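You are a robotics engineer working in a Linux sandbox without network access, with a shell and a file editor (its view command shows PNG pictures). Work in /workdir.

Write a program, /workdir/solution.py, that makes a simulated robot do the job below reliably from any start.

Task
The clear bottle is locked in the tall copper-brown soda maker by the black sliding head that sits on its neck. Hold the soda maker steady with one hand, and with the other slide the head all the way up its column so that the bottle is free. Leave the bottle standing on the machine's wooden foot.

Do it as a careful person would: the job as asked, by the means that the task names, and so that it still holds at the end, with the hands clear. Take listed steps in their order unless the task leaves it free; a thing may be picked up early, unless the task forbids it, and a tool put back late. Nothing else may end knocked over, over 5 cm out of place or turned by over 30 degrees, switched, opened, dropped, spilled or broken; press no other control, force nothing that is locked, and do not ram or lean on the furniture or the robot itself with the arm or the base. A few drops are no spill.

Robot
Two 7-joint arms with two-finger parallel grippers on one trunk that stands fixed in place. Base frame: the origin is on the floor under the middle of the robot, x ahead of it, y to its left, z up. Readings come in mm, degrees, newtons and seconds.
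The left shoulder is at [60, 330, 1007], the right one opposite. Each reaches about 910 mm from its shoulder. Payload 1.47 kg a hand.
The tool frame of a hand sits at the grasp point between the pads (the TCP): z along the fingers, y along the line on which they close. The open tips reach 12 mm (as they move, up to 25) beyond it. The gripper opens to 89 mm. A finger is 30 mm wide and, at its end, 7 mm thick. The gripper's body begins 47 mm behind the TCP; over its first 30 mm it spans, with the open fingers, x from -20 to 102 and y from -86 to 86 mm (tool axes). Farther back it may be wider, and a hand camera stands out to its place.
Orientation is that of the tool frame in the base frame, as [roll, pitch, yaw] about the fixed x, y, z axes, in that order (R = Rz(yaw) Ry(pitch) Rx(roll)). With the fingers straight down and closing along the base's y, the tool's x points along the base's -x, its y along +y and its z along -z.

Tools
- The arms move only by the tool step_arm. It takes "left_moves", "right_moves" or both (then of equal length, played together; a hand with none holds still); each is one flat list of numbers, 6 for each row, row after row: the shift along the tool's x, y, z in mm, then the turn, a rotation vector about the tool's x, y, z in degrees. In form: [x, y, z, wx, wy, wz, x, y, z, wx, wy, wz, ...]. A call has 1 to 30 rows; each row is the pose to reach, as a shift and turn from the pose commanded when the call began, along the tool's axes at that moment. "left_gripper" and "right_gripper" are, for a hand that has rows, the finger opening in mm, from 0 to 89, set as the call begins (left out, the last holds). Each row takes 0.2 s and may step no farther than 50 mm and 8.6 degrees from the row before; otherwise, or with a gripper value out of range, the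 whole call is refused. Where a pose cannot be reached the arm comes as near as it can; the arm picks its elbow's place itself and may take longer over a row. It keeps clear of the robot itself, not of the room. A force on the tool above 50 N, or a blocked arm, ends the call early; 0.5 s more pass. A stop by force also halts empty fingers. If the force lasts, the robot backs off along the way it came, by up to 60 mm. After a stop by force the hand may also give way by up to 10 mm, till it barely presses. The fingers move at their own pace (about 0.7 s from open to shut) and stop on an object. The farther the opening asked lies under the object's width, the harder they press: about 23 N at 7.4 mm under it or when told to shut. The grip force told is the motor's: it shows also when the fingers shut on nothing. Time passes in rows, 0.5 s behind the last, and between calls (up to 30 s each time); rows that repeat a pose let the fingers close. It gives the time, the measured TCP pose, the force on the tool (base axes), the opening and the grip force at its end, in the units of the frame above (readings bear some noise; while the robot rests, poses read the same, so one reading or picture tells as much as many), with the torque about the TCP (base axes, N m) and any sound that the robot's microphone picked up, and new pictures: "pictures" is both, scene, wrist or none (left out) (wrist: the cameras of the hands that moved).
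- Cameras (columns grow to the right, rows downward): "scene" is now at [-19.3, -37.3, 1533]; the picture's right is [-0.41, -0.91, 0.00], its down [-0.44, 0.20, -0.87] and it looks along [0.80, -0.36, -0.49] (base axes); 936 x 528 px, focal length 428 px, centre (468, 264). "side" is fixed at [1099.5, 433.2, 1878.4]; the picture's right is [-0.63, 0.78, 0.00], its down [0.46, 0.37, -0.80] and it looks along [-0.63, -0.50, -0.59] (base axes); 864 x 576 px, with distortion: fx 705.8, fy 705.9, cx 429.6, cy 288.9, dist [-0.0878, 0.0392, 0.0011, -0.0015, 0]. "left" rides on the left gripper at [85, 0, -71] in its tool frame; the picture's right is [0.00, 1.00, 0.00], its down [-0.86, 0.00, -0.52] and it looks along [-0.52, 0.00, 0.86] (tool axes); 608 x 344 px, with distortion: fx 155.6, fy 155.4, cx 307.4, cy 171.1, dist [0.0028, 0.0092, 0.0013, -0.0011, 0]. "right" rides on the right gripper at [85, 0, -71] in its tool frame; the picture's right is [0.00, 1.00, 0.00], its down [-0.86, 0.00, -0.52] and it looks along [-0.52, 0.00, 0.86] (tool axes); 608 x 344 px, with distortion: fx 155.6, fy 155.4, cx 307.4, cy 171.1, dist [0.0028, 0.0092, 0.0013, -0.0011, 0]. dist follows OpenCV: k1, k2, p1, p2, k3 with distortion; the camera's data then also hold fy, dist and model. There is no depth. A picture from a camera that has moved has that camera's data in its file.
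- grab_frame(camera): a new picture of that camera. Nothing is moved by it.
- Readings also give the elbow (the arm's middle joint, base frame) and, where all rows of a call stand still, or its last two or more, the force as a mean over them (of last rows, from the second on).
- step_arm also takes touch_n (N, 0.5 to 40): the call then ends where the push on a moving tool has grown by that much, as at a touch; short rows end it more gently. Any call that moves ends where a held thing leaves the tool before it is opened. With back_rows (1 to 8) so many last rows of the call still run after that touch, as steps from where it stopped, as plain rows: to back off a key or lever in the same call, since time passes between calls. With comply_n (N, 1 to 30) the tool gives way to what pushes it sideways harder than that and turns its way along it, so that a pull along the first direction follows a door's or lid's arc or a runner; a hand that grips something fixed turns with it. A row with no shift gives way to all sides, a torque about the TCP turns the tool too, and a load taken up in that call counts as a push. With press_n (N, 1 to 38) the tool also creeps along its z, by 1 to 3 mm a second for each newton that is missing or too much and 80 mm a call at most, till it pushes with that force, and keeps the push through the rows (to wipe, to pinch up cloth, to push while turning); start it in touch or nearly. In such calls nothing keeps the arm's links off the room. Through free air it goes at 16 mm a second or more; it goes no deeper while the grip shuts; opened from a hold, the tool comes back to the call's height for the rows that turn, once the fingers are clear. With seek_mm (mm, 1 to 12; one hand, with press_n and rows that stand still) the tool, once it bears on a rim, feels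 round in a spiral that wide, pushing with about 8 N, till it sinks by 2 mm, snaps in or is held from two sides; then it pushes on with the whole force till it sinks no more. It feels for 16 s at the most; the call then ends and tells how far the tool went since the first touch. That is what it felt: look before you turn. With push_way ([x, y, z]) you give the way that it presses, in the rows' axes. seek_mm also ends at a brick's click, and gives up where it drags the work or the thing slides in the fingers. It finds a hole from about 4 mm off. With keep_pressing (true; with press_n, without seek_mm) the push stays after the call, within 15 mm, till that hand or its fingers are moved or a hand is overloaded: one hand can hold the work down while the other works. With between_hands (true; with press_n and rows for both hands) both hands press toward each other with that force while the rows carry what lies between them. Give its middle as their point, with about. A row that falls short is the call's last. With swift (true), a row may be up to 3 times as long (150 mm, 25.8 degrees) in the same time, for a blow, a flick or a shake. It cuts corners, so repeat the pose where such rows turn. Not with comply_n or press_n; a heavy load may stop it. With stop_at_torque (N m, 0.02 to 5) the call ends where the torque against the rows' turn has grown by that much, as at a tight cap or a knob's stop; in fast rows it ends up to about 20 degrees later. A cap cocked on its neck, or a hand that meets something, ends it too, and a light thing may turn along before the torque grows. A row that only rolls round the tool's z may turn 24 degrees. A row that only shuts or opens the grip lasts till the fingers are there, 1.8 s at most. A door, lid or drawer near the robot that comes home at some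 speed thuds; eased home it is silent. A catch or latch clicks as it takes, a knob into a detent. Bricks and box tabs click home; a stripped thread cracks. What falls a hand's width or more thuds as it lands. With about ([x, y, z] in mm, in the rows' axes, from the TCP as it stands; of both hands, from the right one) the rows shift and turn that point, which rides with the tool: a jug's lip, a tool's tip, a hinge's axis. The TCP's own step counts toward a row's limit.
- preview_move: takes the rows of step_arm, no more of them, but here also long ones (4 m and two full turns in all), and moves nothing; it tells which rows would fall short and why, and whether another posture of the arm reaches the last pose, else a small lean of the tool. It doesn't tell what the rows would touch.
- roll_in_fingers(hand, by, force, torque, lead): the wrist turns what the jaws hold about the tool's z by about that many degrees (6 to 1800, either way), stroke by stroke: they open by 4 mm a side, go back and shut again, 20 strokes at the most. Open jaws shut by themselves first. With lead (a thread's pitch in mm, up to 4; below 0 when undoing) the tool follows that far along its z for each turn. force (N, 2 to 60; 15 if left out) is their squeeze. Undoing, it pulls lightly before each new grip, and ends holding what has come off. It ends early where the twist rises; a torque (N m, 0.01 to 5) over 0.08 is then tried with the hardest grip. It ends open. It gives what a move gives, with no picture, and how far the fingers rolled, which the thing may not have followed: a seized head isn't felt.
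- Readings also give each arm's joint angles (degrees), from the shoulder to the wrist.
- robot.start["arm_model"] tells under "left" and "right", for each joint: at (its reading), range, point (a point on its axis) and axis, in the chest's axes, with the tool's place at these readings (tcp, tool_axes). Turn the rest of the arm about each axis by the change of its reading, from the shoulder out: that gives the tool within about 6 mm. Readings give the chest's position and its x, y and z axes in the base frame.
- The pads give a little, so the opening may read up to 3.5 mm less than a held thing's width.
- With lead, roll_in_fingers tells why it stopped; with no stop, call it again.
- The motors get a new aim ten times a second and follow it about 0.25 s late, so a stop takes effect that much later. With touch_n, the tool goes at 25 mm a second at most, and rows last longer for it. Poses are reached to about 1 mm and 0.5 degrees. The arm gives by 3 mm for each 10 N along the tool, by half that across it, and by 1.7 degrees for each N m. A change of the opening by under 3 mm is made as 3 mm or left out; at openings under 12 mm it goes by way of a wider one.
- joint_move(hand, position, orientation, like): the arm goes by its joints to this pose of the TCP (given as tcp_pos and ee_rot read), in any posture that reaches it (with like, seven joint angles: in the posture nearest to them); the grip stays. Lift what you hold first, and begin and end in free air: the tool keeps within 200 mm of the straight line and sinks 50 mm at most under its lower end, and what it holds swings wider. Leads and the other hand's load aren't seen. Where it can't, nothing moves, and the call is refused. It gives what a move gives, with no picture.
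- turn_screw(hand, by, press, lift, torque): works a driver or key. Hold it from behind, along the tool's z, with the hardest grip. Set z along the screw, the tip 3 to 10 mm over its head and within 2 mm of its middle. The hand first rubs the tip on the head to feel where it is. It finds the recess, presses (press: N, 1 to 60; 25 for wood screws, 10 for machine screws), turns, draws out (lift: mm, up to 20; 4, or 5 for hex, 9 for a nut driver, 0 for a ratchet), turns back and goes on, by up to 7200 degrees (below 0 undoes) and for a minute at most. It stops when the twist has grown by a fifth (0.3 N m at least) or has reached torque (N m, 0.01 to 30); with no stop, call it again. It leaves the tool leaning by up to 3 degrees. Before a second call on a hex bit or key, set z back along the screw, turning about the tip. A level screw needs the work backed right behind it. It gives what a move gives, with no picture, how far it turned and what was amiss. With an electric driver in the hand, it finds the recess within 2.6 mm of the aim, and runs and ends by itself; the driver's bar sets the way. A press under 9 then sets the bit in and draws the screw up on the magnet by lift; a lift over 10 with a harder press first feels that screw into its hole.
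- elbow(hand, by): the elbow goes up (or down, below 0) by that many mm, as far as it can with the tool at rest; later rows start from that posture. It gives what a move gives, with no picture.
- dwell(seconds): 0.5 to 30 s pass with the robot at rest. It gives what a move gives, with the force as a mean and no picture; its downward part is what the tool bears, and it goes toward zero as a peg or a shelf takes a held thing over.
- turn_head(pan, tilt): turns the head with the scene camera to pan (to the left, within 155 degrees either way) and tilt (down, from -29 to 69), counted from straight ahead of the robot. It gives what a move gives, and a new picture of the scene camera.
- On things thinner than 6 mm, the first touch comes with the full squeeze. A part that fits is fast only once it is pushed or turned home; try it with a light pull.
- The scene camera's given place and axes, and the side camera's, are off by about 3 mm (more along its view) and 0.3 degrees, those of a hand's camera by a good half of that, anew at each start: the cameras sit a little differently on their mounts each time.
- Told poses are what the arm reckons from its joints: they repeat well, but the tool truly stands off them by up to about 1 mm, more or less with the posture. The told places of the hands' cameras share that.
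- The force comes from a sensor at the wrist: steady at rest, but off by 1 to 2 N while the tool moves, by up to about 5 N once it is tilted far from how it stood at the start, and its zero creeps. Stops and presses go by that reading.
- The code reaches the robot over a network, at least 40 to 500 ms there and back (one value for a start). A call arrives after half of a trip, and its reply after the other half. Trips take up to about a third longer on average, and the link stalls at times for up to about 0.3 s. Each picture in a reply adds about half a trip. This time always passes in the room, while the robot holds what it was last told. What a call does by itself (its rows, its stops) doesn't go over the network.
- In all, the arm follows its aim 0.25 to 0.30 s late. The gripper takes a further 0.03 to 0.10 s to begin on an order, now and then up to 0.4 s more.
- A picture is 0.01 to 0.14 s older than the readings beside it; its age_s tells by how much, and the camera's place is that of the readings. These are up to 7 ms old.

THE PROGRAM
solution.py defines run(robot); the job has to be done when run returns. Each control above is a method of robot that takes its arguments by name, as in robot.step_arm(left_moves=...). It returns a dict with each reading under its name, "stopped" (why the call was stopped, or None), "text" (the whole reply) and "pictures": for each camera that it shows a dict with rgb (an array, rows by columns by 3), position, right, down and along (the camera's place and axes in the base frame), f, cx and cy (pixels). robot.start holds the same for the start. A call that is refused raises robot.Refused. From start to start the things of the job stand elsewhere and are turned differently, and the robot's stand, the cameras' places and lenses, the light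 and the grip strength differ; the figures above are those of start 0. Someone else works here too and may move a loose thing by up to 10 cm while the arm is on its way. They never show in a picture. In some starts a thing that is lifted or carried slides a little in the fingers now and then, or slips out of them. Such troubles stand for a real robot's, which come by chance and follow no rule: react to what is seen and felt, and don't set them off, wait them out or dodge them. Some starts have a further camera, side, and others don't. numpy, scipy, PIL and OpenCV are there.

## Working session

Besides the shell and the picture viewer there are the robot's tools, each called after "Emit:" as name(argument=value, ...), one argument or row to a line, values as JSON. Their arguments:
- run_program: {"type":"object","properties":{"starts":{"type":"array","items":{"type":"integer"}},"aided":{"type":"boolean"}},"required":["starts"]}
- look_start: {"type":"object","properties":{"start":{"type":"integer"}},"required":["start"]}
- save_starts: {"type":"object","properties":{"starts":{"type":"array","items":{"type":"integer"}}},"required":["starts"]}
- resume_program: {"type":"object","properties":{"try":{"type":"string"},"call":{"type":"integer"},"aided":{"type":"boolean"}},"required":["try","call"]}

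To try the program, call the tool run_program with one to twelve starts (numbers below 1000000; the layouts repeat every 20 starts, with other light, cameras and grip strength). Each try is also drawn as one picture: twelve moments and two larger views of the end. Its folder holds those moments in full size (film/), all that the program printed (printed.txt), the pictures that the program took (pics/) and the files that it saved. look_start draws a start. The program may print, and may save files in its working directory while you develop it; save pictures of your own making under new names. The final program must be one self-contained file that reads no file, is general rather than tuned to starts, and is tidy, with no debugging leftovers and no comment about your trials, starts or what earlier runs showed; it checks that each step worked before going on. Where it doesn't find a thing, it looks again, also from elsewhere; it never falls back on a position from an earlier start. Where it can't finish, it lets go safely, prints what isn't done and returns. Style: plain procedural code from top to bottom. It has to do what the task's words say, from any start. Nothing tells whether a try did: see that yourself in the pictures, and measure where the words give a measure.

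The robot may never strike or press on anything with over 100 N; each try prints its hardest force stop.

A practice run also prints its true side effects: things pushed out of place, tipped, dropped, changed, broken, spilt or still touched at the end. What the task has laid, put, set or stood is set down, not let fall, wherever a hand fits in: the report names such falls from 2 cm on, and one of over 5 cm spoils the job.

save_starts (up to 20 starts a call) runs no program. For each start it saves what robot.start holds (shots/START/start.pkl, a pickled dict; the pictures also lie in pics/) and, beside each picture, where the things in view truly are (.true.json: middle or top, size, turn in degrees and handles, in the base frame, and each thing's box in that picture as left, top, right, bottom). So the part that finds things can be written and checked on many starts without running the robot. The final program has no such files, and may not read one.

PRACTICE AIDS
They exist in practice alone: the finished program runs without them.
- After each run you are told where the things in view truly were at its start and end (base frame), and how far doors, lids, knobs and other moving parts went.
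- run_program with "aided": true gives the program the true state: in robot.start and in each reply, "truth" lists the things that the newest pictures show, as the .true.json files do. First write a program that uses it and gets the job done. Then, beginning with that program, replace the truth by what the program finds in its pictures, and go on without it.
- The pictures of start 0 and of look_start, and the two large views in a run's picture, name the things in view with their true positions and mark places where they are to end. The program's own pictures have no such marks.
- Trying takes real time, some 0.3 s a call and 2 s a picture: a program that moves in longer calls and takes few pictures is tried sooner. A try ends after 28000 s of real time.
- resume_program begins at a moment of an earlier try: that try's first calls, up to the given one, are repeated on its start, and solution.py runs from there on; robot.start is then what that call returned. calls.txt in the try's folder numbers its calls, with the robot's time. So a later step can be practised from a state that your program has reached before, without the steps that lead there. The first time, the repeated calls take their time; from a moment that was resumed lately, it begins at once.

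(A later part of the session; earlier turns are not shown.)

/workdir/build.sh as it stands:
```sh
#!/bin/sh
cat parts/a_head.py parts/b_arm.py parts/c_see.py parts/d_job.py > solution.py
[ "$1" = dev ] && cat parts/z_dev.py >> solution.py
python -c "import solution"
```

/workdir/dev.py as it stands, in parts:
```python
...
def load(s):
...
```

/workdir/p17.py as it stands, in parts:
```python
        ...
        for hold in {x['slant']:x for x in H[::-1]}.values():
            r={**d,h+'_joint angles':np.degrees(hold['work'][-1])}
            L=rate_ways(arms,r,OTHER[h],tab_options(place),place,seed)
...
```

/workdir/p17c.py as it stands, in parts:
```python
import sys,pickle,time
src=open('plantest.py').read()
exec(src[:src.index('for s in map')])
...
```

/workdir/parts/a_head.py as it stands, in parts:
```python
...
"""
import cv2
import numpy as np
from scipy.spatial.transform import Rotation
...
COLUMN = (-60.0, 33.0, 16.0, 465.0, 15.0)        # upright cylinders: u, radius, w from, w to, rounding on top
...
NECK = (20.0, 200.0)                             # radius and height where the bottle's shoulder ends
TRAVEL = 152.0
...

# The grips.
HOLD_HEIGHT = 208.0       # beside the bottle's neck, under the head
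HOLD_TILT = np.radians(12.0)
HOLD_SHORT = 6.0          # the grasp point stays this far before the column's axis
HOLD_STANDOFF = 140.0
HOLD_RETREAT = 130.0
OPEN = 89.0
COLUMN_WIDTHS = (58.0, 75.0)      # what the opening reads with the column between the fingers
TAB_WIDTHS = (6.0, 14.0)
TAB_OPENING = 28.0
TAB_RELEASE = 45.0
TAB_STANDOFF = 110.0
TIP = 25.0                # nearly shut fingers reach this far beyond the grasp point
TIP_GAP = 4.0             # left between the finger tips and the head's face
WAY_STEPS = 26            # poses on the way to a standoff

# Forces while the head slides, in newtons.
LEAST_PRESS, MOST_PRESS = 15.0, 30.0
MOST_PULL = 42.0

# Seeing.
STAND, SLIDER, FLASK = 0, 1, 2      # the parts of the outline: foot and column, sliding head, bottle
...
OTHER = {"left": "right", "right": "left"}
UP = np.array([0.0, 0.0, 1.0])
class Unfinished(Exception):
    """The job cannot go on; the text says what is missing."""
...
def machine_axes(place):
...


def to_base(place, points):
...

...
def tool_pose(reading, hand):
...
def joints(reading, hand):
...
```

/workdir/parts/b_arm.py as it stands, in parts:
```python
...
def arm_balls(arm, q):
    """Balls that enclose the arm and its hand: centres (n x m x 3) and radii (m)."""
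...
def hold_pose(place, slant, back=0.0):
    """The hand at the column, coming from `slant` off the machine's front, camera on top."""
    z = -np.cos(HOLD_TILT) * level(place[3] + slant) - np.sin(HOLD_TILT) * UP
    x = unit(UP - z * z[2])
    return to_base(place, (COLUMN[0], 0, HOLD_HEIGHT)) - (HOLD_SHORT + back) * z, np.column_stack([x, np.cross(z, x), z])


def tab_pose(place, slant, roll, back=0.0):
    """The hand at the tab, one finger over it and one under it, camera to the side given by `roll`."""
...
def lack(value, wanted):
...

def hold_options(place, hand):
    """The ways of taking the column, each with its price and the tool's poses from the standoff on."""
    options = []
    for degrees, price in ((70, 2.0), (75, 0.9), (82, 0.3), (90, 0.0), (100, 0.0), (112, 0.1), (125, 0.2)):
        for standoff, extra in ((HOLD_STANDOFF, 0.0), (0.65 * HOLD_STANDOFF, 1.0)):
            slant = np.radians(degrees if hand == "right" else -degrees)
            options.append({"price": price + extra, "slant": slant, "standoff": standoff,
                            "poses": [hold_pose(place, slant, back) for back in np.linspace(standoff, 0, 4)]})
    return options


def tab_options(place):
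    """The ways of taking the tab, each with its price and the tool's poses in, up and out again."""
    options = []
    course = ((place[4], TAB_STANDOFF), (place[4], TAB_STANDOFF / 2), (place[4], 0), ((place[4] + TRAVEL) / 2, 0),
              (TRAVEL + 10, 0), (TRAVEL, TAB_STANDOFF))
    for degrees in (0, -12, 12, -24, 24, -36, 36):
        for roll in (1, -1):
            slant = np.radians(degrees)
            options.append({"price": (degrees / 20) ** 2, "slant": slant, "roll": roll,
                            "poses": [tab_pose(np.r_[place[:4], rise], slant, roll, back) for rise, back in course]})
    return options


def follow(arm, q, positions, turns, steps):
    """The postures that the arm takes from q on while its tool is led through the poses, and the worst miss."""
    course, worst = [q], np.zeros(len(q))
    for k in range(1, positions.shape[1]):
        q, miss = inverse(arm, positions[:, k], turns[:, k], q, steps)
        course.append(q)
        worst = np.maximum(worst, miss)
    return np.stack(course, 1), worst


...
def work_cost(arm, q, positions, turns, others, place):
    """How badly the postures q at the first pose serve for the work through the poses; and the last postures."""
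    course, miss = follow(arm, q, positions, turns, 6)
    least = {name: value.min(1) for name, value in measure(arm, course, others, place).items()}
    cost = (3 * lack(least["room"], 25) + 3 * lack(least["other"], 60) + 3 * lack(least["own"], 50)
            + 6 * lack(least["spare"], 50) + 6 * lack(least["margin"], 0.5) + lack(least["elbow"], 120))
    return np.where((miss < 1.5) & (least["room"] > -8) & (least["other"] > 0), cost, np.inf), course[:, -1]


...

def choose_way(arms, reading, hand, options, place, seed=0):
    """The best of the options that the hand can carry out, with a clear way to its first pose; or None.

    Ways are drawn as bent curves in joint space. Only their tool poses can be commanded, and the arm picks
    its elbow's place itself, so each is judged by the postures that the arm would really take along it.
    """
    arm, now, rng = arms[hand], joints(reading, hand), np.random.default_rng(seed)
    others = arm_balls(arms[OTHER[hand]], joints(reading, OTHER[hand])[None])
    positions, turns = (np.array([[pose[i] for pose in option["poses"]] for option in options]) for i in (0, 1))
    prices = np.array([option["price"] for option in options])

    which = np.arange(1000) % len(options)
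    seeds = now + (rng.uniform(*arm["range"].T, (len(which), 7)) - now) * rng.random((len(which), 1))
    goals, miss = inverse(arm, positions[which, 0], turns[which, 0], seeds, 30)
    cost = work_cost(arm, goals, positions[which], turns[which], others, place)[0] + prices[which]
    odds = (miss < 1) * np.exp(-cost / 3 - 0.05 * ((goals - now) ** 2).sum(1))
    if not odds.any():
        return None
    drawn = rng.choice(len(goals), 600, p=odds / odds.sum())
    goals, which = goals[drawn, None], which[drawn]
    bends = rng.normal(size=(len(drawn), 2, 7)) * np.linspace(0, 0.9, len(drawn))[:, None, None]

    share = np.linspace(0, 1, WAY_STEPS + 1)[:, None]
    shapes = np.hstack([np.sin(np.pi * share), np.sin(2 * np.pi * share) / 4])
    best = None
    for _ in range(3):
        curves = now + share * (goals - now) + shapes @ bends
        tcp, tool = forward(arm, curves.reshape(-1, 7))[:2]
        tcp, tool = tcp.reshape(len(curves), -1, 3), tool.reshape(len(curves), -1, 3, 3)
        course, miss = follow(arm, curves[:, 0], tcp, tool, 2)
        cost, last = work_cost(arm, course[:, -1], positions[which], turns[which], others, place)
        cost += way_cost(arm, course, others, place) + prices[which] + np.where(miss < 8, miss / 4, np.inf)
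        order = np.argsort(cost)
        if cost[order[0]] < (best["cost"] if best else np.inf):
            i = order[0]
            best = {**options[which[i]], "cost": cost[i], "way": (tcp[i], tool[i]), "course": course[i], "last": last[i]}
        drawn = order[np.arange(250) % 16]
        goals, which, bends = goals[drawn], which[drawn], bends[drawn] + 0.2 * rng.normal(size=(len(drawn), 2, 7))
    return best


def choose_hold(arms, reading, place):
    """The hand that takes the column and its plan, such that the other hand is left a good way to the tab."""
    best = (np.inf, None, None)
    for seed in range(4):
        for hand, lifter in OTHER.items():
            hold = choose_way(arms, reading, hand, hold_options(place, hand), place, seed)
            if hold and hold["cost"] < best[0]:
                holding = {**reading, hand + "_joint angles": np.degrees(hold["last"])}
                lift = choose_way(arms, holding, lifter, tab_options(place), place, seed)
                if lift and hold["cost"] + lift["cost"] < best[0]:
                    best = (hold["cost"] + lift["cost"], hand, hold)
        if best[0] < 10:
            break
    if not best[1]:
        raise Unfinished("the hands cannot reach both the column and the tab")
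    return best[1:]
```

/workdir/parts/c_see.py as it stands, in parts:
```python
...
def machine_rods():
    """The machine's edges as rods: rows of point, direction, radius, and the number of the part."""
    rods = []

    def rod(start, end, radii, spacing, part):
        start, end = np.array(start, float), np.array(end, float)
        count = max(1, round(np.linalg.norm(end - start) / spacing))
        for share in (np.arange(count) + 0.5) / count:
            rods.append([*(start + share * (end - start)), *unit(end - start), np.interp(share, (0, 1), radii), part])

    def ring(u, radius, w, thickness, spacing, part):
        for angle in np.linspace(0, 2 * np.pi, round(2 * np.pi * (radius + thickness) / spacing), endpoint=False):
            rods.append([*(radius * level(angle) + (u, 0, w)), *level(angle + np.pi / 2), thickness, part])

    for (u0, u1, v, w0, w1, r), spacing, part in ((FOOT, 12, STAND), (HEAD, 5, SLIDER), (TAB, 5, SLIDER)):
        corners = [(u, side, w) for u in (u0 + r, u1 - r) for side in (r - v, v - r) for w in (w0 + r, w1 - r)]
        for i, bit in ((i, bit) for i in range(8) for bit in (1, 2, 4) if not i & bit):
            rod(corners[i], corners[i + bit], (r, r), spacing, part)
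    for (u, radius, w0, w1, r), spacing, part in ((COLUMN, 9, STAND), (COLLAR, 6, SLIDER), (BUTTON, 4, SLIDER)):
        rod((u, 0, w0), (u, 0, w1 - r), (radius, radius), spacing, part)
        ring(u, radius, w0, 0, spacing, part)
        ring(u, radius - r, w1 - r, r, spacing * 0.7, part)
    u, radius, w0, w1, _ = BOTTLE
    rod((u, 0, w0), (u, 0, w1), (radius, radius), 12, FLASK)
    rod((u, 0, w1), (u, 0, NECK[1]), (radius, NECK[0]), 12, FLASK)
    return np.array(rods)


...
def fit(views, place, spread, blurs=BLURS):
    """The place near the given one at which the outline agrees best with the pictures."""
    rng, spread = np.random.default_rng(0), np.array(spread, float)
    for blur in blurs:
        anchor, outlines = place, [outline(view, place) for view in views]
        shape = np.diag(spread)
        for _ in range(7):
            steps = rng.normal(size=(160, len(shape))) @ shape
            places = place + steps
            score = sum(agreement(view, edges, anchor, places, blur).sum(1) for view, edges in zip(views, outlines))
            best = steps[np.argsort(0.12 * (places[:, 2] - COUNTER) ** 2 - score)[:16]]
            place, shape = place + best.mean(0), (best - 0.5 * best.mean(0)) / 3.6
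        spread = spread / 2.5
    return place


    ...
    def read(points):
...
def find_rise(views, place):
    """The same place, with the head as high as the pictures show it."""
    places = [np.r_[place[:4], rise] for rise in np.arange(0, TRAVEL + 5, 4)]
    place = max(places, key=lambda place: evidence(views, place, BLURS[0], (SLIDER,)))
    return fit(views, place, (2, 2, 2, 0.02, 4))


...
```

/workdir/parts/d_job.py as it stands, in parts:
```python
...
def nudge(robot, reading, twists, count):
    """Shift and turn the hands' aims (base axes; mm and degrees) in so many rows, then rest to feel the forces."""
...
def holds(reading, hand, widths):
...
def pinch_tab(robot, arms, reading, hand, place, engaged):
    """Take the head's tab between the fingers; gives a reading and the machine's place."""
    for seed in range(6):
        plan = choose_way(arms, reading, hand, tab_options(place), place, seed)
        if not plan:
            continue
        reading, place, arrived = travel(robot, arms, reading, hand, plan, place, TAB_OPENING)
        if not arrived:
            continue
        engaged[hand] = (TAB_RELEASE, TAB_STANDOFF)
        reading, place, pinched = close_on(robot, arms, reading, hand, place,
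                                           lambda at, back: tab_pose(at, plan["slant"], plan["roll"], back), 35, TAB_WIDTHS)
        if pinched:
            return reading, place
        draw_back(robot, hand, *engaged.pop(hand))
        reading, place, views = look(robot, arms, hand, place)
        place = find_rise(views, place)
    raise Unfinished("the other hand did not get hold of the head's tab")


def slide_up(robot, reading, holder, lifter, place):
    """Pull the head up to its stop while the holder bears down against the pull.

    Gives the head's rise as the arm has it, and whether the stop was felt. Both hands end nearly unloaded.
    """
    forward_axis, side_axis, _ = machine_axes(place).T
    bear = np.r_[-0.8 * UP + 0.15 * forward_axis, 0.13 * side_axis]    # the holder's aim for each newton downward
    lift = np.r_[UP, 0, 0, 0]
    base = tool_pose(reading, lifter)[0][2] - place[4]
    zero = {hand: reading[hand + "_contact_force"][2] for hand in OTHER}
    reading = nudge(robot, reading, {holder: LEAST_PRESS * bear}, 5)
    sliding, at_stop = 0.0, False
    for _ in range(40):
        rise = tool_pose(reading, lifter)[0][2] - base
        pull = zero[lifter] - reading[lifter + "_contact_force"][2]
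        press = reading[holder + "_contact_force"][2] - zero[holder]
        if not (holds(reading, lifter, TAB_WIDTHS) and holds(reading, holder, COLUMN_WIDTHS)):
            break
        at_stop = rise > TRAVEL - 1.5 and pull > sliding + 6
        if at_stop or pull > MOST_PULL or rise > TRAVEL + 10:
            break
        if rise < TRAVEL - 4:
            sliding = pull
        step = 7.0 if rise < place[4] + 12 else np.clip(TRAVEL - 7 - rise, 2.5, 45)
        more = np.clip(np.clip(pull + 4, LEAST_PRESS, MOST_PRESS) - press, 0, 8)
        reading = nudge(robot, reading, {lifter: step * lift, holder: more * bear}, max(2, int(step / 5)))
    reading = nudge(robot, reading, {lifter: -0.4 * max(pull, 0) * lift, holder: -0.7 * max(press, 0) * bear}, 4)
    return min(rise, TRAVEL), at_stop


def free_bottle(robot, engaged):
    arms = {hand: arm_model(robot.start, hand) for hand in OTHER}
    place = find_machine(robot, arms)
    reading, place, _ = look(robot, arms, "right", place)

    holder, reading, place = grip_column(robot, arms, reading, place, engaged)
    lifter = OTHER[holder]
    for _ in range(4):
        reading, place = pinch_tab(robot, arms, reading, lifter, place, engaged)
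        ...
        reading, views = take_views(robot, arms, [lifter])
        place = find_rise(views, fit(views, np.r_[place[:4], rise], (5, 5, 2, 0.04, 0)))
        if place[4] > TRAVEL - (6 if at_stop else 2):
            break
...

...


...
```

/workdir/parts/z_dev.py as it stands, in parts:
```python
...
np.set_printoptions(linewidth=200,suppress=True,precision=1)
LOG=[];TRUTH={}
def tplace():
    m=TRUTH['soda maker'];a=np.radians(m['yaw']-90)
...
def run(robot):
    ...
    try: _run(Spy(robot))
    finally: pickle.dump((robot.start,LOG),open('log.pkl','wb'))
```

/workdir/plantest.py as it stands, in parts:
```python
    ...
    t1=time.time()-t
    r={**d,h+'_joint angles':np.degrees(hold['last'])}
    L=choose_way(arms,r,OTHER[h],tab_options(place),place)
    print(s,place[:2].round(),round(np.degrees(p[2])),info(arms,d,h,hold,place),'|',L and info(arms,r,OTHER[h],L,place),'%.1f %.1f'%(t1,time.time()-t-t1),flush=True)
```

```bash
cd /workdir && python - <<'E'
s=open('parts/b_arm.py').read()
s=s.replace('''    return to_base(place, (COLUMN[0], 0, HOLD_HEIGHT)) - (HOLD_SHORT + back) * z, np.column_stack([x, np.cross(z, x), z])
''','''    short = np.interp(abs(slant), np.radians((70, 85)), HOLD_SHORT)
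    return to_base(place, (COLUMN[0], 0, HOLD_HEIGHT)) - (short + back) * z, np.column_stack([x, np.cross(z, x), z])
''')
a=s.index('def hold_options');b=s.index('def follow')
s=s[:a]+'''def hold_options(place, hand):
    """The ways of taking the column, each with its price and the tool's poses from the standoff on."""
    options = []
    for degrees, price in ((70, 2.0), (75, 0.9), (82, 0.3), (90, 0.0), (100, 0.0), (112, 0.1), (125, 0.2)):
        for standoff, extra in HOLD_STANDOFFS:
            slant = np.radians(degrees if hand == "right" else -degrees)
            options.append({"price": price + extra, "slant": slant, "standoff": standoff,
                            "poses": [hold_pose(place, slant, back) for back in np.linspace(standoff, 0, 4)]})
    return options


def tab_options(place):
    """The ways of taking the tab, each with its price and the tool's poses in, up and out again."""
    options = []
    for degrees, roll, (standoff, extra) in itertools.product(range(-36, 37, 12), (1, -1), TAB_STANDOFFS):
        slant = np.radians(degrees)
        stages = ((place[4], standoff), (place[4], standoff / 2), (place[4], 0), ((place[4] + TRAVEL) / 2, 0),
                  (TRAVEL + 10, 0), (TRAVEL, standoff))
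        options.append({"price": (degrees / 20) ** 2 + extra, "slant": slant, "roll": roll, "standoff": standoff,
                        "poses": [tab_pose(np.r_[place[:4], rise], slant, roll, back) for rise, back in stages]})
    return options


'''+s[b:]
s=s.replace('''serve for the work through the poses; and the last postures."""''','''serve for the work through the poses; and their courses."""''')
s=s.replace('''cost, np.inf), course[:, -1]''','''cost, np.inf), course''')
s=s.replace('''def choose_way(arms, reading, hand, options, place, seed=0):
    """The best of the options that the hand can carry out, with a clear way to its first pose; or None.

''','''def choose_way(arms, reading, hand, options, place, seed, later=()):
    """The best of the options that the hand can carry out, with a clear way to its first pose; or None.

    At its work the arm also leaves room for the postures that the other arm is to take `later`.
''')
s=s.replace('''    others = arm_balls(arms[OTHER[hand]], joints(reading, OTHER[hand])[None])
    positions, turns = (''','''    centres, radii = arm_balls(arms[OTHER[hand]], np.array([joints(reading, OTHER[hand]), *later]))
    others, all_others = (centres[:1], radii), (centres.reshape(1, -1, 3), np.tile(radii, len(centres)))
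    positions, turns = (''')
s=s.replace('''    which = np.arange(1000) % len(options)''','''    which = np.arange(1200) % len(options)''')
s=s.replace('''turns[which], others, place)[0] + prices''','''turns[which], all_others, place)[0] + prices''')
s=s.replace('''        cost, last = work_cost(arm, course[:, -1], positions[which], turns[which], others, place)''','''        cost, work = work_cost(arm, course[:, -1], positions[which], turns[which], all_others, place)''')
s=s.replace('''"last": last[i]}''','''"work": work[i]}''')
s=s.replace('''    cost = (3 * lack(least["room"], 25) + 3 * lack(least["other"], 60)''','''    cost = (3 * lack(least["room"], 25) + 5 * lack(least["other"], 60)''')
a=s.index('def choose_hold')
s=s[:a]+'''def choose_hold(arms, reading, place):
    """The hand that takes the column and its plan, such that the other hand is left a good way to the tab."""
    best = (np.inf, None, None)
    for hand, lifter in OTHER.items():
        lift = None
        for seed in range(4):
            hold = choose_way(arms, reading, hand, hold_options(place, hand), place, seed, lift["work"] if lift else ())
            if hold and hold["cost"] > best[0]:
                break
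            holding = {**reading, hand + "_joint angles": np.degrees(hold["work"][-1])} if hold else None
            lift = choose_way(arms, holding, lifter, tab_options(place), place, seed) if hold else None
            if lift and hold["cost"] + lift["cost"] < best[0]:
                best = (hold["cost"] + lift["cost"], hand, hold)
            if lift and lift["cost"] < 3.5:
                break
    if not best[1]:
        raise Unfinished("the hands cannot reach both the column and the tab")
    return best[1:]
'''
open('parts/b_arm.py','w').write(s)
s=open('parts/a_head.py').read()
s=s.replace('import cv2\n','import itertools\n\nimport cv2\n')
a=s.index('# The grips.');b=s.index('# Seeing.')
s=s[:a]+'''# The grips.
HOLD_HEIGHT = 208.0                 # beside the bottle's neck, under the head
HOLD_TILT = np.radians(12.0)
HOLD_SHORT = (9.0, 6.0)             # the grasp point stays before the column's axis: beside the bottle, and further back
HOLD_STANDOFFS = ((140.0, 0.0), (95.0, 1.0))    # how far out the straight way in begins, and the price of that
TAB_STANDOFFS = ((110.0, 0.0), (75.0, 1.0))
HOLD_RETREAT = 130.0
OPEN, TAB_OPENING, TAB_RELEASE = 89.0, 28.0, 45.0
COLUMN_WIDTHS = (58.0, 75.0)        # what the opening reads with the column, or the tab, between the fingers
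TAB_WIDTHS = (6.0, 14.0)
TIP = 25.0                          # nearly shut fingers reach this far beyond the grasp point
TIP_GAP = 4.0                       # left between the finger tips and the head's face
WAY_STEPS = 26                      # poses on the way to a standoff

# Forces while the head slides, in newtons.
LEAST_PRESS, MOST_PRESS = 13.0, 22.0
MOST_PULL = 42.0

'''+s[b:]
open('parts/a_head.py','w').write(s)

s=open('parts/d_job.py').read()
s=s.replace('engaged[hand] = (TAB_RELEASE, TAB_STANDOFF)','engaged[hand] = (TAB_RELEASE, plan["standoff"])')
a=s.index('def slide_up');b=s.index('def free_bottle')
s=s[:a]+'''def slide_up(robot, reading, holder, lifter, place):
    """Pull the head up to its stop while the holder bears down against the pull.

    Gives the head's rise as the arm has it, and whether the stop was felt. Both hands end nearly unloaded.
    """
    ahead, aside, _ = machine_axes(place).T
    bear = np.r_[-0.75 * UP + 0.15 * ahead, 0.13 * aside]    # the change of the holder's aim for each newton downward
    lift = np.r_[UP, 0, 0, 0]
    locked = tab_pose(np.r_[place[:4], 0], 0, 1)[0][2]
    rest = reading

    def state(now):
        pull = rest[lifter + "_contact_force"][2] - now[lifter + "_contact_force"][2]
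        press = now[holder + "_contact_force"][2] - rest[holder + "_contact_force"][2]
        return tool_pose(now, lifter)[0][2] - locked, max(pull, 0), max(press, 0)

    reading = nudge(robot, reading, {holder: LEAST_PRESS * bear}, 5)
    rise, pull, press = state(reading)
    lag = 0.0    # how far the hand has fallen behind its aim near the top
    for _ in range(30):
        gripping = holds(reading, lifter, TAB_WIDTHS) and holds(reading, holder, COLUMN_WIDTHS)
        if not gripping or lag > 3.2 or pull > MOST_PULL or rise > TRAVEL + 8:
            break
        step = np.clip(TRAVEL - 5 - rise, 2.5, 7 if rise < place[4] + 5 else 50)
        lacking = np.clip(pull, LEAST_PRESS, MOST_PRESS) - press
        more = min(lacking, 8) if lacking > 2 else 0
        reading = nudge(robot, reading, {lifter: step * lift, holder: more * bear}, max(2, int(step / 5)))
        before, (rise, pull, press) = rise, state(reading)
        lag = max(0, lag + step - (rise - before)) if before > TRAVEL - 6 else 0
    for share in (0.0, 0.8):
        _, pull, press = state(reading)
        reading = nudge(robot, reading, {lifter: -0.45 * pull * lift, holder: -share * press * bear}, 3)
    return min(rise, TRAVEL), lag > 3.2


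'''+s[b:]
s=s.replace('(5, 5, 2, 0.04, 0)','(5, 5, 0, 0.04, 0)')
open('parts/d_job.py','w').write(s)
s=open('parts/c_see.py').read()
s=s.replace('(2, 2, 2, 0.02, 4)','(2, 2, 0, 0.02, 4)').replace('0.12 * (places[:, 2]','0.3 * (places[:, 2]')
s=s.replace('(radius, radius), 12, FLASK','(radius, radius), 8, FLASK').replace('(radius, NECK[0]), 12, FLASK','(radius, NECK[0]), 8, FLASK')
open('parts/c_see.py','w').write(s)
s=open('plantest.py').read()
s=s.replace("hold['last']","hold['work'][-1]").replace("tab_options(place),place)","tab_options(place),place,0)")
open('plantest.py','w').write(s)
E
./build.sh dev
export OMP_NUM_THREADS=1 OPENBLAS_NUM_THREADS=1; (python plantest.py 17 37 9 0 3 7 > /tmp/s1.txt 2>&1 & python plantest.py 57 11 29 27 69 89 80 > /tmp/s2.txt 2>&1; wait); cat /tmp/s1.txt /tmp/s2.txt
```

```text
17 [ 711. -240.] 187 r c10.3 sl70 so95 room0 spare19 marg31 oth454 (way mach18 marg23 len884) | l c5.2 sl-36 so110 room23 spare35 marg32 oth57 (way mach88 marg15 len1059) 23.6 2.6
37 [ 711. -240.] 187 r c9.8 sl70 so95 room3 spare19 marg27 oth448 (way mach18 marg19 len1019) | l c5.2 sl-36 so110 room24 spare35 marg32 oth57 (way mach88 marg15 len724) 24.0 2.6
9 [ 739. -193.] 181 r c6.5 sl70 so140 room7 spare34 marg63 oth538 (way mach59 marg18 len558) | l c2.8 sl-12 so110 room46 spare32 marg62 oth51 (way mach98 marg32 len869) 6.8 2.9
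0 [ 748. -217.] 152 r c4.0 sl90 so140 room7 spare53 marg72 oth558 (way mach81 marg18 len479) | l c1.8 sl-12 so110 room40 spare48 marg49 oth76 (way mach98 marg32 len1129) 7.4 2.9
3 [782. -13.] 165 r c5.0 sl70 so140 room7 spare34 marg55 oth356 (way mach59 marg23 len509) | l c1.6 sl0 so110 room18 spare55 marg23 oth46 (way mach97 marg33 len739) 7.0 2.8
7 [ 609. -162.] 197 l c3.3 sl-100 so140 room7 spare61 marg68 oth260 (way mach76 marg26 len1157) | r c2.4 sl0 so110 room67 spare228 marg20 oth75 (way mach97 marg18 len635) 10.3 2.9
57 [ 711. -240.] 187 r c9.7 sl70 so95 room4 spare18 marg26 oth426 (way mach18 marg17 len1112) | l c5.0 sl-24 so110 room27 spare23 marg29 oth54 (way mach84 marg21 len1373) 23.7 2.7
11 [ 683. -132.] 196 l c2.9 sl-82 so140 room7 spare53 marg56 oth209 (way mach74 marg27 len794) | r c1.7 sl-12 so110 room63 spare188 marg32 oth63 (way mach96 marg18 len717) 7.7 3.0
29 [ 739. -193.] 181 r c6.6 sl70 so140 room7 spare33 marg63 oth539 (way mach59 marg18 len559) | l c2.8 sl-12 so110 room36 spare32 marg62 oth51 (way mach98 marg32 len703) 6.7 2.8
27 [ 609. -162.] 197 l c3.6 sl-90 so140 room7 spare101 marg54 oth293 (way mach81 marg15 len533) | r c2.9 sl12 so75 room65 spare242 marg24 oth76 (way mach64 marg22 len759) 10.2 2.8
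69 [ 652. -243.] 181 r c4.9 sl75 so140 room7 spare54 marg67 oth539 (way mach66 marg18 len494) | l c2.6 sl-12 so110 room63 spare38 marg65 oth41 (way mach98 marg32 len653) 10.9 2.9
89 [ 651. -240.] 181 r c4.9 sl75 so140 room7 spare56 marg67 oth537 (way mach66 marg18 len538) | l c2.1 sl-12 so110 room63 spare40 marg66 oth49 (way mach98 marg32 len704) 10.8 2.6
80 [ 741. -317.] 152 r c4.3 sl82 so140 room7 spare63 marg70 oth568 (way mach74 marg18 len508) | l c6.9 sl-12 so110 room29 spare5 marg41 oth68 (way mach98 marg32 len866) 23.5 2.3
```

```bash
cd /workdir && python - <<'E'
s=open('parts/z_dev.py').read()
s=s.replace("LOG=[];TRUTH={}\n","""LOG=[];TRUTH={};DETAIL=[]
import builtins
def print(*a):
    DETAIL.append(' '.join(map(str,a)))
    if str(a[0]).startswith(('Done','Not')): builtins.print(*a)
""")
s=s.replace("    finally: pickle.dump(","    finally: open('detail.txt','w').write('\\n'.join(DETAIL)+'\\n');pickle.dump(")
open('parts/z_dev.py','w').write(s)
E
cat > summ2.py <<'E'
import sys,pickle,re,numpy as np
for run in sys.argv[1:]:
    start,LOG=pickle.load(open(run+'/log.pkl','rb'));D=open(run+'/detail.txt').read().split('\n')
    ms=[t for n,k,r in LOG for t in r.get('truth',[]) if t['name']=='soda maker']
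    F=max(np.linalg.norm(r[h+'_contact_force']) for n,k,r in LOG for h in('left','right'))
    out=[run.split('/')[-1],'calls %d'%len(LOG),'Fmax %.0f'%F]
    if ms: out+=['tilt %d'%max(m['tilt'] for m in ms),'shift %.0f'%max(np.linalg.norm(np.subtract(m['centre'],ms[0]['centre'])) for m in ms),'turn %d'%max(abs(m['yaw']-ms[0]['yaw']) for m in ms)]
    print(*out,'searches',sum(l.startswith('SEARCH') for l in D),[r['stopped'][:60] for n,k,r in LOG if r['stopped']],[l for n,k,r in LOG for l in r['text'].split('\n') if 'sound' in l or 'short' in l][:3])
    looks=[re.findall(r'(-?\d\.\d\d)/(\d+)',l) for l in D if l.startswith('look')]
    print('   min agree %.2f'%min(sum(float(a)*int(b) for a,b in x)/max(1,sum(int(b) for a,b in x)) for x in looks),*[re.sub(r' +',' ',l.replace('travel ','').replace('arrived ','').replace('np.float64','').replace('np.True_','T')) +' |' for l in D if l.startswith(('travel','close','slide'))])
    print('  ',*[re.sub(r' +',' ',l.replace("'",''))+' |' for l in D if l.startswith(('rise','Not'))])
E
./build.sh dev
```

```text
(no output)
```

Emit:
run_program(
  starts=[0,7,9,11,12,57],
  aided=true,
)

```text
start 0: the program ran to its end; ended at 107 s after 39 calls; force stops 0; side effects: none; picture: runs/011_start0/film.png
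truly, at the start (base frame, mm): soda maker middle [748.0, -217.0, 1144.0], turned -118.0 degrees; soda maker head middle [718.0, -201.0, 1158.0], slid to 152.0 (shut 0.0, open 155.0); soda bottle middle [708.0, -196.0, 1028.0], turned -28.0 degrees; gas button middle [726.0, -205.0, 1189.0], slid to -0.0 (shut 0.0, open 6.0); sponge middle [620.0, 80.0, 926.0]
truly, at the end (base frame, mm): soda maker middle [742.0, -222.0, 1144.0], turned -115.0 degrees; soda maker head middle [712.0, -208.0, 1310.0], slid to 0.1 (shut 0.0, open 155.0); soda bottle middle [702.0, -203.0, 1028.0], turned -25.0 degrees; toaster lever middle [831.0, -460.0, 1036.0], slid to -0.0 (shut 0.0, open 76.0); gas button middle [720.0, -211.0, 1341.0], slid to -0.0 (shut 0.0, open 6.0); toaster cancel button middle [725.0, -430.0, 948.0], slid to -0.0 (shut 0.0, open 2.0); toaster middle [862.0, -460.0, 1005.0], turned -90.0 degrees; toaster browning dial middle [722.0, -490.0, 948.0], turned to 100.0 degrees (shut 0.0, open 250.0); dishwasher stop cock middle [1074.0, -260.0, 1090.0], turned to 0.0 degrees (shut 0.0, open 90.0); baby bottle middle [630.0, -680.0, 992.0], turned -90.0 degrees; toaster cord middle [1083.0, -412.0, 940.0]; toaster plug middle [1138.0, -400.0, 1060.0], turned -90.0 degrees; dishwasher start button middle [532.0, -390.0, 771.0], slid to -0.0 (shut 0.0, open 2.0); bottle warmer middle [794.0, -740.0, 957.0], turned -90.0 degrees; sponge middle [620.0, 80.0, 926.0]; bottle warmer switch middle [724.0, -762.0, 937.0], turned to -10.0 degrees (shut -10.0, open 10.0)
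truly, parts that move: soda maker head slides from 0 (shut) to 155 (open) mm: 152 at the start, -0 to 152 on the way, 0.1 at the end; gas button slides from 0 (shut) to 6 (open) mm: -0 at the start, -0 to -0 on the way, -0 at the end; toaster lever slides from 0 (shut) to 76 (open) mm: -0 at the start, -0 to -0 on the way, -0 at the end; toaster browning dial turns from 0 (shut) to 250 (open) degrees: 100 at the start, 100 to 100 on the way, 100 at the end; toaster cancel button slides from 0 (shut) to 2 (open) mm: -0 at the start, -0 to -0 on the way, -0 at the end; bottle warmer switch turns from -10 (shut) to 10 (open) degrees: -10 at the start, -10 to -10 on the way, -10 at the end; dishwasher stop cock turns from 0 (shut) to 90 (open) degrees: 0 at the start, 0 to 0 on the way, 0 at the end; dishwasher start button slides from 0 (shut) to 2 (open) mm: -0 at the start, -0 to -0 on the way, -0 at the end
Done: the head is all the way up and the bottle stands free on the foot.

start 7: the program ran to its end; ended at 277 s after 61 calls; force stops 0; side effects: soda maker tipped; soda maker was pushed out of place; soda bottle was pushed out of place; soda maker is still touched; picture: runs/011_start7/film.png
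truly, at the start (base frame, mm): soda maker middle [609.0, -162.0, 1144.0], turned -73.0 degrees; soda maker head middle [577.0, -172.0, 1158.0], slid to 152.0 (shut 0.0, open 155.0); soda bottle middle [566.0, -175.0, 1028.0], turned 17.0 degrees; gas button middle [585.0, -169.0, 1189.0], slid to -0.0 (shut 0.0, open 6.0); sponge middle [620.0, 130.0, 926.0]
truly, at the end (base frame, mm): soda maker middle [598.0, -77.0, 1152.0], turned -45.0 degrees; soda maker head middle [609.0, -67.0, 1220.0], slid to 105.2 (shut 0.0, open 155.0); soda bottle middle [536.0, -143.0, 1081.0], turned 41.0 degrees; gas button middle [628.0, -48.0, 1237.0], slid to -0.0 (shut 0.0, open 6.0); sponge middle [620.0, 130.0, 926.0]; toaster cancel button middle [725.0, -380.0, 948.0], slid to -0.0 (shut 0.0, open 2.0); toaster lever middle [831.0, -410.0, 1036.0], slid to -0.0 (shut 0.0, open 76.0)
truly, parts that move: soda maker head slides from 0 (shut) to 155 (open) mm: 152 at the start, 103.7 to 152 on the way, 105.2 at the end; gas button slides from 0 (shut) to 6 (open) mm: -0 at the start, -0 to -0 on the way, -0 at the end; dishwasher power button slides from 0 (shut) to 2 (open) mm: -0 at the start, -0 to -0 on the way, -0 at the end; dishwasher program dial turns from 0 (shut) to 240 (open) degrees: 0 at the start, 0 to 0 on the way, 0 at the end; toaster lever slides from 0 (shut) to 76 (open) mm: -0 at the start, -0 to -0 on the way, -0 at the end; toaster browning dial turns from 0 (shut) to 250 (open) degrees: 100 at the start, 100 to 100 on the way, 100 at the end; dishwasher stop cock turns from 0 (shut) to 90 (open) degrees: 0 at the start, 0 to 0 on the way, 0 at the end; dishwasher start button slides from 0 (shut) to 2 (open) mm: -0 at the start, -0 to -0 on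 the way, -0 at the end
Not done: the soda maker is not to be seen

start 9: the program ran to its end; ended at 103 s after 39 calls; force stops 0; side effects: none; picture: runs/011_start9/film.png
truly, at the start (base frame, mm): soda maker middle [739.0, -194.0, 1144.0], turned -89.0 degrees; soda maker head middle [705.0, -194.0, 1158.0], slid to 152.0 (shut 0.0, open 155.0); soda bottle middle [694.0, -194.0, 1028.0], turned 1.0 degrees; gas button middle [714.0, -194.0, 1189.0], slid to -0.0 (shut 0.0, open 6.0); sponge middle [620.0, 80.0, 926.0]
truly, at the end (base frame, mm): soda maker middle [736.0, -194.0, 1144.0], turned -94.0 degrees; soda maker head middle [703.0, -192.0, 1310.0], slid to 0.1 (shut 0.0, open 155.0); soda bottle middle [692.0, -191.0, 1028.0], turned -4.0 degrees; toaster lever middle [831.0, -460.0, 1036.0], slid to -0.0 (shut 0.0, open 76.0); gas button middle [711.0, -192.0, 1341.0], slid to -0.0 (shut 0.0, open 6.0); toaster middle [862.0, -460.0, 1005.0], turned -90.0 degrees; toaster browning dial middle [722.0, -490.0, 948.0], turned to 100.0 degrees (shut 0.0, open 250.0); dishwasher stop cock middle [1074.0, -260.0, 1090.0], turned to 0.0 degrees (shut 0.0, open 90.0); toaster plug middle [1138.0, -400.0, 1060.0], turned -90.0 degrees; toaster cord middle [1083.0, -412.0, 940.0]; baby bottle middle [630.0, -680.0, 992.0], turned -90.0 degrees
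truly, parts that move: soda maker head slides from 0 (shut) to 155 (open) mm: 152 at the start, -0 to 152 on the way, 0.1 at the end; gas button slides from 0 (shut) to 6 (open) mm: -0 at the start, -0 to -0 on the way, -0 at the end; toaster browning dial turns from 0 (shut) to 250 (open) degrees: 100 at the start, 100 to 100 on the way, 100 at the end; toaster cancel button slides from 0 (shut) to 2 (open) mm: -0 at the start, -0 to -0 on the way, -0 at the end; toaster lever slides from 0 (shut) to 76 (open) mm: -0 at the start, -0 to -0 on the way, -0 at the end; bottle warmer switch turns from -10 (shut) to 10 (open) degrees: -10 at the start, -10 to -10 on the way, -10 at the end; dishwasher stop cock turns from 0 (shut) to 90 (open) degrees: 0 at the start, 0 to 0 on the way, 0 at the end; dishwasher program dial turns from 0 (shut) to 240 (open) degrees: 0 at the start, 0 to 0 on the way, 0 at the end
Done: the head is all the way up and the bottle stands free on the foot.

start 11: the program ran to its end; ended at 115 s after 39 calls; force stops 0; side effects: none; picture: runs/011_start11/film.png
truly, at the start (base frame, mm): soda maker middle [683.0, -131.0, 1144.0], turned -74.0 degrees; soda maker head middle [651.0, -141.0, 1158.0], slid to 152.0 (shut 0.0, open 155.0); soda bottle middle [640.0, -144.0, 1028.0], turned 16.0 degrees; gas button middle [659.0, -138.0, 1189.0], slid to -0.0 (shut 0.0, open 6.0); sponge middle [620.0, 130.0, 926.0]
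truly, at the end (base frame, mm): soda maker middle [678.0, -126.0, 1144.0], turned -78.0 degrees; soda maker head middle [645.0, -133.0, 1310.0], slid to 0.2 (shut 0.0, open 155.0); soda bottle middle [634.0, -135.0, 1028.0], turned 12.0 degrees; gas button middle [654.0, -131.0, 1341.0], slid to -0.0 (shut 0.0, open 6.0); sponge middle [620.0, 130.0, 926.0]; dishwasher power button middle [532.0, 0.0, 771.0], slid to -0.0 (shut 0.0, open 2.0); dishwasher program dial middle [523.0, -60.0, 777.0], turned to 0.0 degrees (shut 0.0, open 240.0)
truly, parts that move: soda maker head slides from 0 (shut) to 155 (open) mm: 152 at the start, -0 to 152 on the way, 0.2 at the end; gas button slides from 0 (shut) to 6 (open) mm: -0 at the start, -0 to -0 on the way, -0 at the end; dishwasher power button slides from 0 (shut) to 2 (open) mm: -0 at the start, -0 to -0 on the way, -0 at the end; dishwasher program dial turns from 0 (shut) to 240 (open) degrees: 0 at the start, 0 to 0 on the way, 0 at the end; toaster lever slides from 0 (shut) to 76 (open) mm: -0 at the start, -0 to -0 on the way, -0 at the end; dishwasher stop cock turns from 0 (shut) to 90 (open) degrees: 0 at the start, 0 to 0 on the way, 0 at the end; toaster browning dial turns from 0 (shut) to 250 (open) degrees: 100 at the start, 100 to 100 on the way, 100 at the end; toaster cancel button slides from 0 (shut) to 2 (open) mm: -0 at the start, -0 to -0 on the way, -0 at the end
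Done: the head is all the way up and the bottle stands free on the foot.

start 12: the program ran to its end; ended at 104 s after 37 calls; force stops 0; side effects: none; picture: runs/011_start12/film.png
truly, at the start (base frame, mm): soda maker middle [668.0, -134.0, 1144.0], turned -46.0 degrees; soda maker head middle [644.0, -157.0, 1158.0], slid to 152.0 (shut 0.0, open 155.0); soda bottle middle [636.0, -165.0, 1028.0], turned 44.0 degrees; gas button middle [650.0, -151.0, 1189.0], slid to -0.0 (shut 0.0, open 6.0); sponge middle [670.0, 180.0, 926.0]
truly, at the end (base frame, mm): soda maker middle [666.0, -133.0, 1144.0], turned -47.0 degrees; soda maker head middle [641.0, -156.0, 1310.0], slid to 0.1 (shut 0.0, open 155.0); soda bottle middle [633.0, -164.0, 1028.0], turned 43.0 degrees; gas button middle [647.0, -150.0, 1341.0], slid to -0.0 (shut 0.0, open 6.0); sponge middle [670.0, 180.0, 926.0]; dishwasher program dial middle [573.0, -10.0, 777.0], turned to 0.0 degrees (shut 0.0, open 240.0); dishwasher power button middle [582.0, 50.0, 771.0], slid to -0.0 (shut 0.0, open 2.0)
truly, parts that move: soda maker head slides from 0 (shut) to 155 (open) mm: 152 at the start, -0 to 152 on the way, 0.1 at the end; gas button slides from 0 (shut) to 6 (open) mm: -0 at the start, -0 to -0 on the way, -0 at the end; dishwasher program dial turns from 0 (shut) to 240 (open) degrees: 0 at the start, 0 to 0 on the way, 0 at the end; dishwasher power button slides from 0 (shut) to 2 (open) mm: -0 at the start, -0 to -0 on the way, -0 at the end; toaster lever slides from 0 (shut) to 76 (open) mm: -0 at the start, -0 to -0 on the way, -0 at the end; toaster browning dial turns from 0 (shut) to 250 (open) degrees: 100 at the start, 100 to 100 on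 the way, 100 at the end; dishwasher stop cock turns from 0 (shut) to 90 (open) degrees: 0 at the start, 0 to 0 on the way, 0 at the end
Done: the head is all the way up and the bottle stands free on the foot.

start 57: the program ran to its end; ended at 188 s after 77 calls; force stops 0; side effects: none; picture: runs/011_start57/film.png
truly, at the start (base frame, mm): soda maker middle [711.0, -240.0, 1144.0], turned -83.0 degrees; soda maker head middle [678.0, -244.0, 1158.0], slid to 152.0 (shut 0.0, open 155.0); soda bottle middle [667.0, -246.0, 1028.0], turned 7.0 degrees; gas button middle [687.0, -243.0, 1189.0], slid to -0.0 (shut 0.0, open 6.0); sponge middle [670.0, 130.0, 926.0]
truly, at the end (base frame, mm): soda maker middle [707.0, -240.0, 1144.0], turned -89.0 degrees; soda maker head middle [673.0, -241.0, 1310.0], slid to 0.1 (shut 0.0, open 155.0); soda bottle middle [662.0, -241.0, 1028.0], turned 1.0 degrees; toaster lever middle [881.0, -410.0, 1036.0], slid to -0.0 (shut 0.0, open 76.0); toaster cancel button middle [775.0, -380.0, 948.0], slid to -0.0 (shut 0.0, open 2.0); gas button middle [682.0, -241.0, 1341.0], slid to -0.0 (shut 0.0, open 6.0); toaster browning dial middle [772.0, -440.0, 948.0], turned to 100.0 degrees (shut 0.0, open 250.0); toaster middle [912.0, -410.0, 1005.0], turned -90.0 degrees; baby bottle middle [680.0, -630.0, 992.0], turned -90.0 degrees; bottle warmer middle [844.0, -690.0, 957.0], turned -90.0 degrees; empty baby bottle middle [680.0, -720.0, 992.0], turned -90.0 degrees; dishwasher stop cock middle [1124.0, -210.0, 1090.0], turned to 0.0 degrees (shut 0.0, open 90.0); toaster cord middle [1133.0, -362.0, 940.0]; toaster plug middle [1188.0, -350.0, 1060.0], turned -90.0 degrees
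truly, parts that move: soda maker head slides from 0 (shut) to 155 (open) mm: 152 at the start, -0 to 152 on the way, 0.1 at the end; gas button slides from 0 (shut) to 6 (open) mm: -0 at the start, -0 to -0 on the way, -0 at the end; toaster lever slides from 0 (shut) to 76 (open) mm: -0 at the start, -0 to -0 on the way, -0 at the end; toaster browning dial turns from 0 (shut) to 250 (open) degrees: 100 at the start, 100 to 100 on the way, 100 at the end; dishwasher stop cock turns from 0 (shut) to 90 (open) degrees: 0 at the start, 0 to 0 on the way, 0 at the end; dishwasher program dial turns from 0 (shut) to 240 (open) degrees: 0 at the start, 0 to 0 on the way, 0 at the end; dishwasher power button slides from 0 (shut) to 2 (open) mm: -0 at the start, -0 to -0 on the way, -0 at the end; toaster cancel button slides from 0 (shut) to 2 (open) mm: -0 at the start, -0 to -0 on the way, -0 at the end
Done: the head is all the way up and the bottle stands free on the foot.
```

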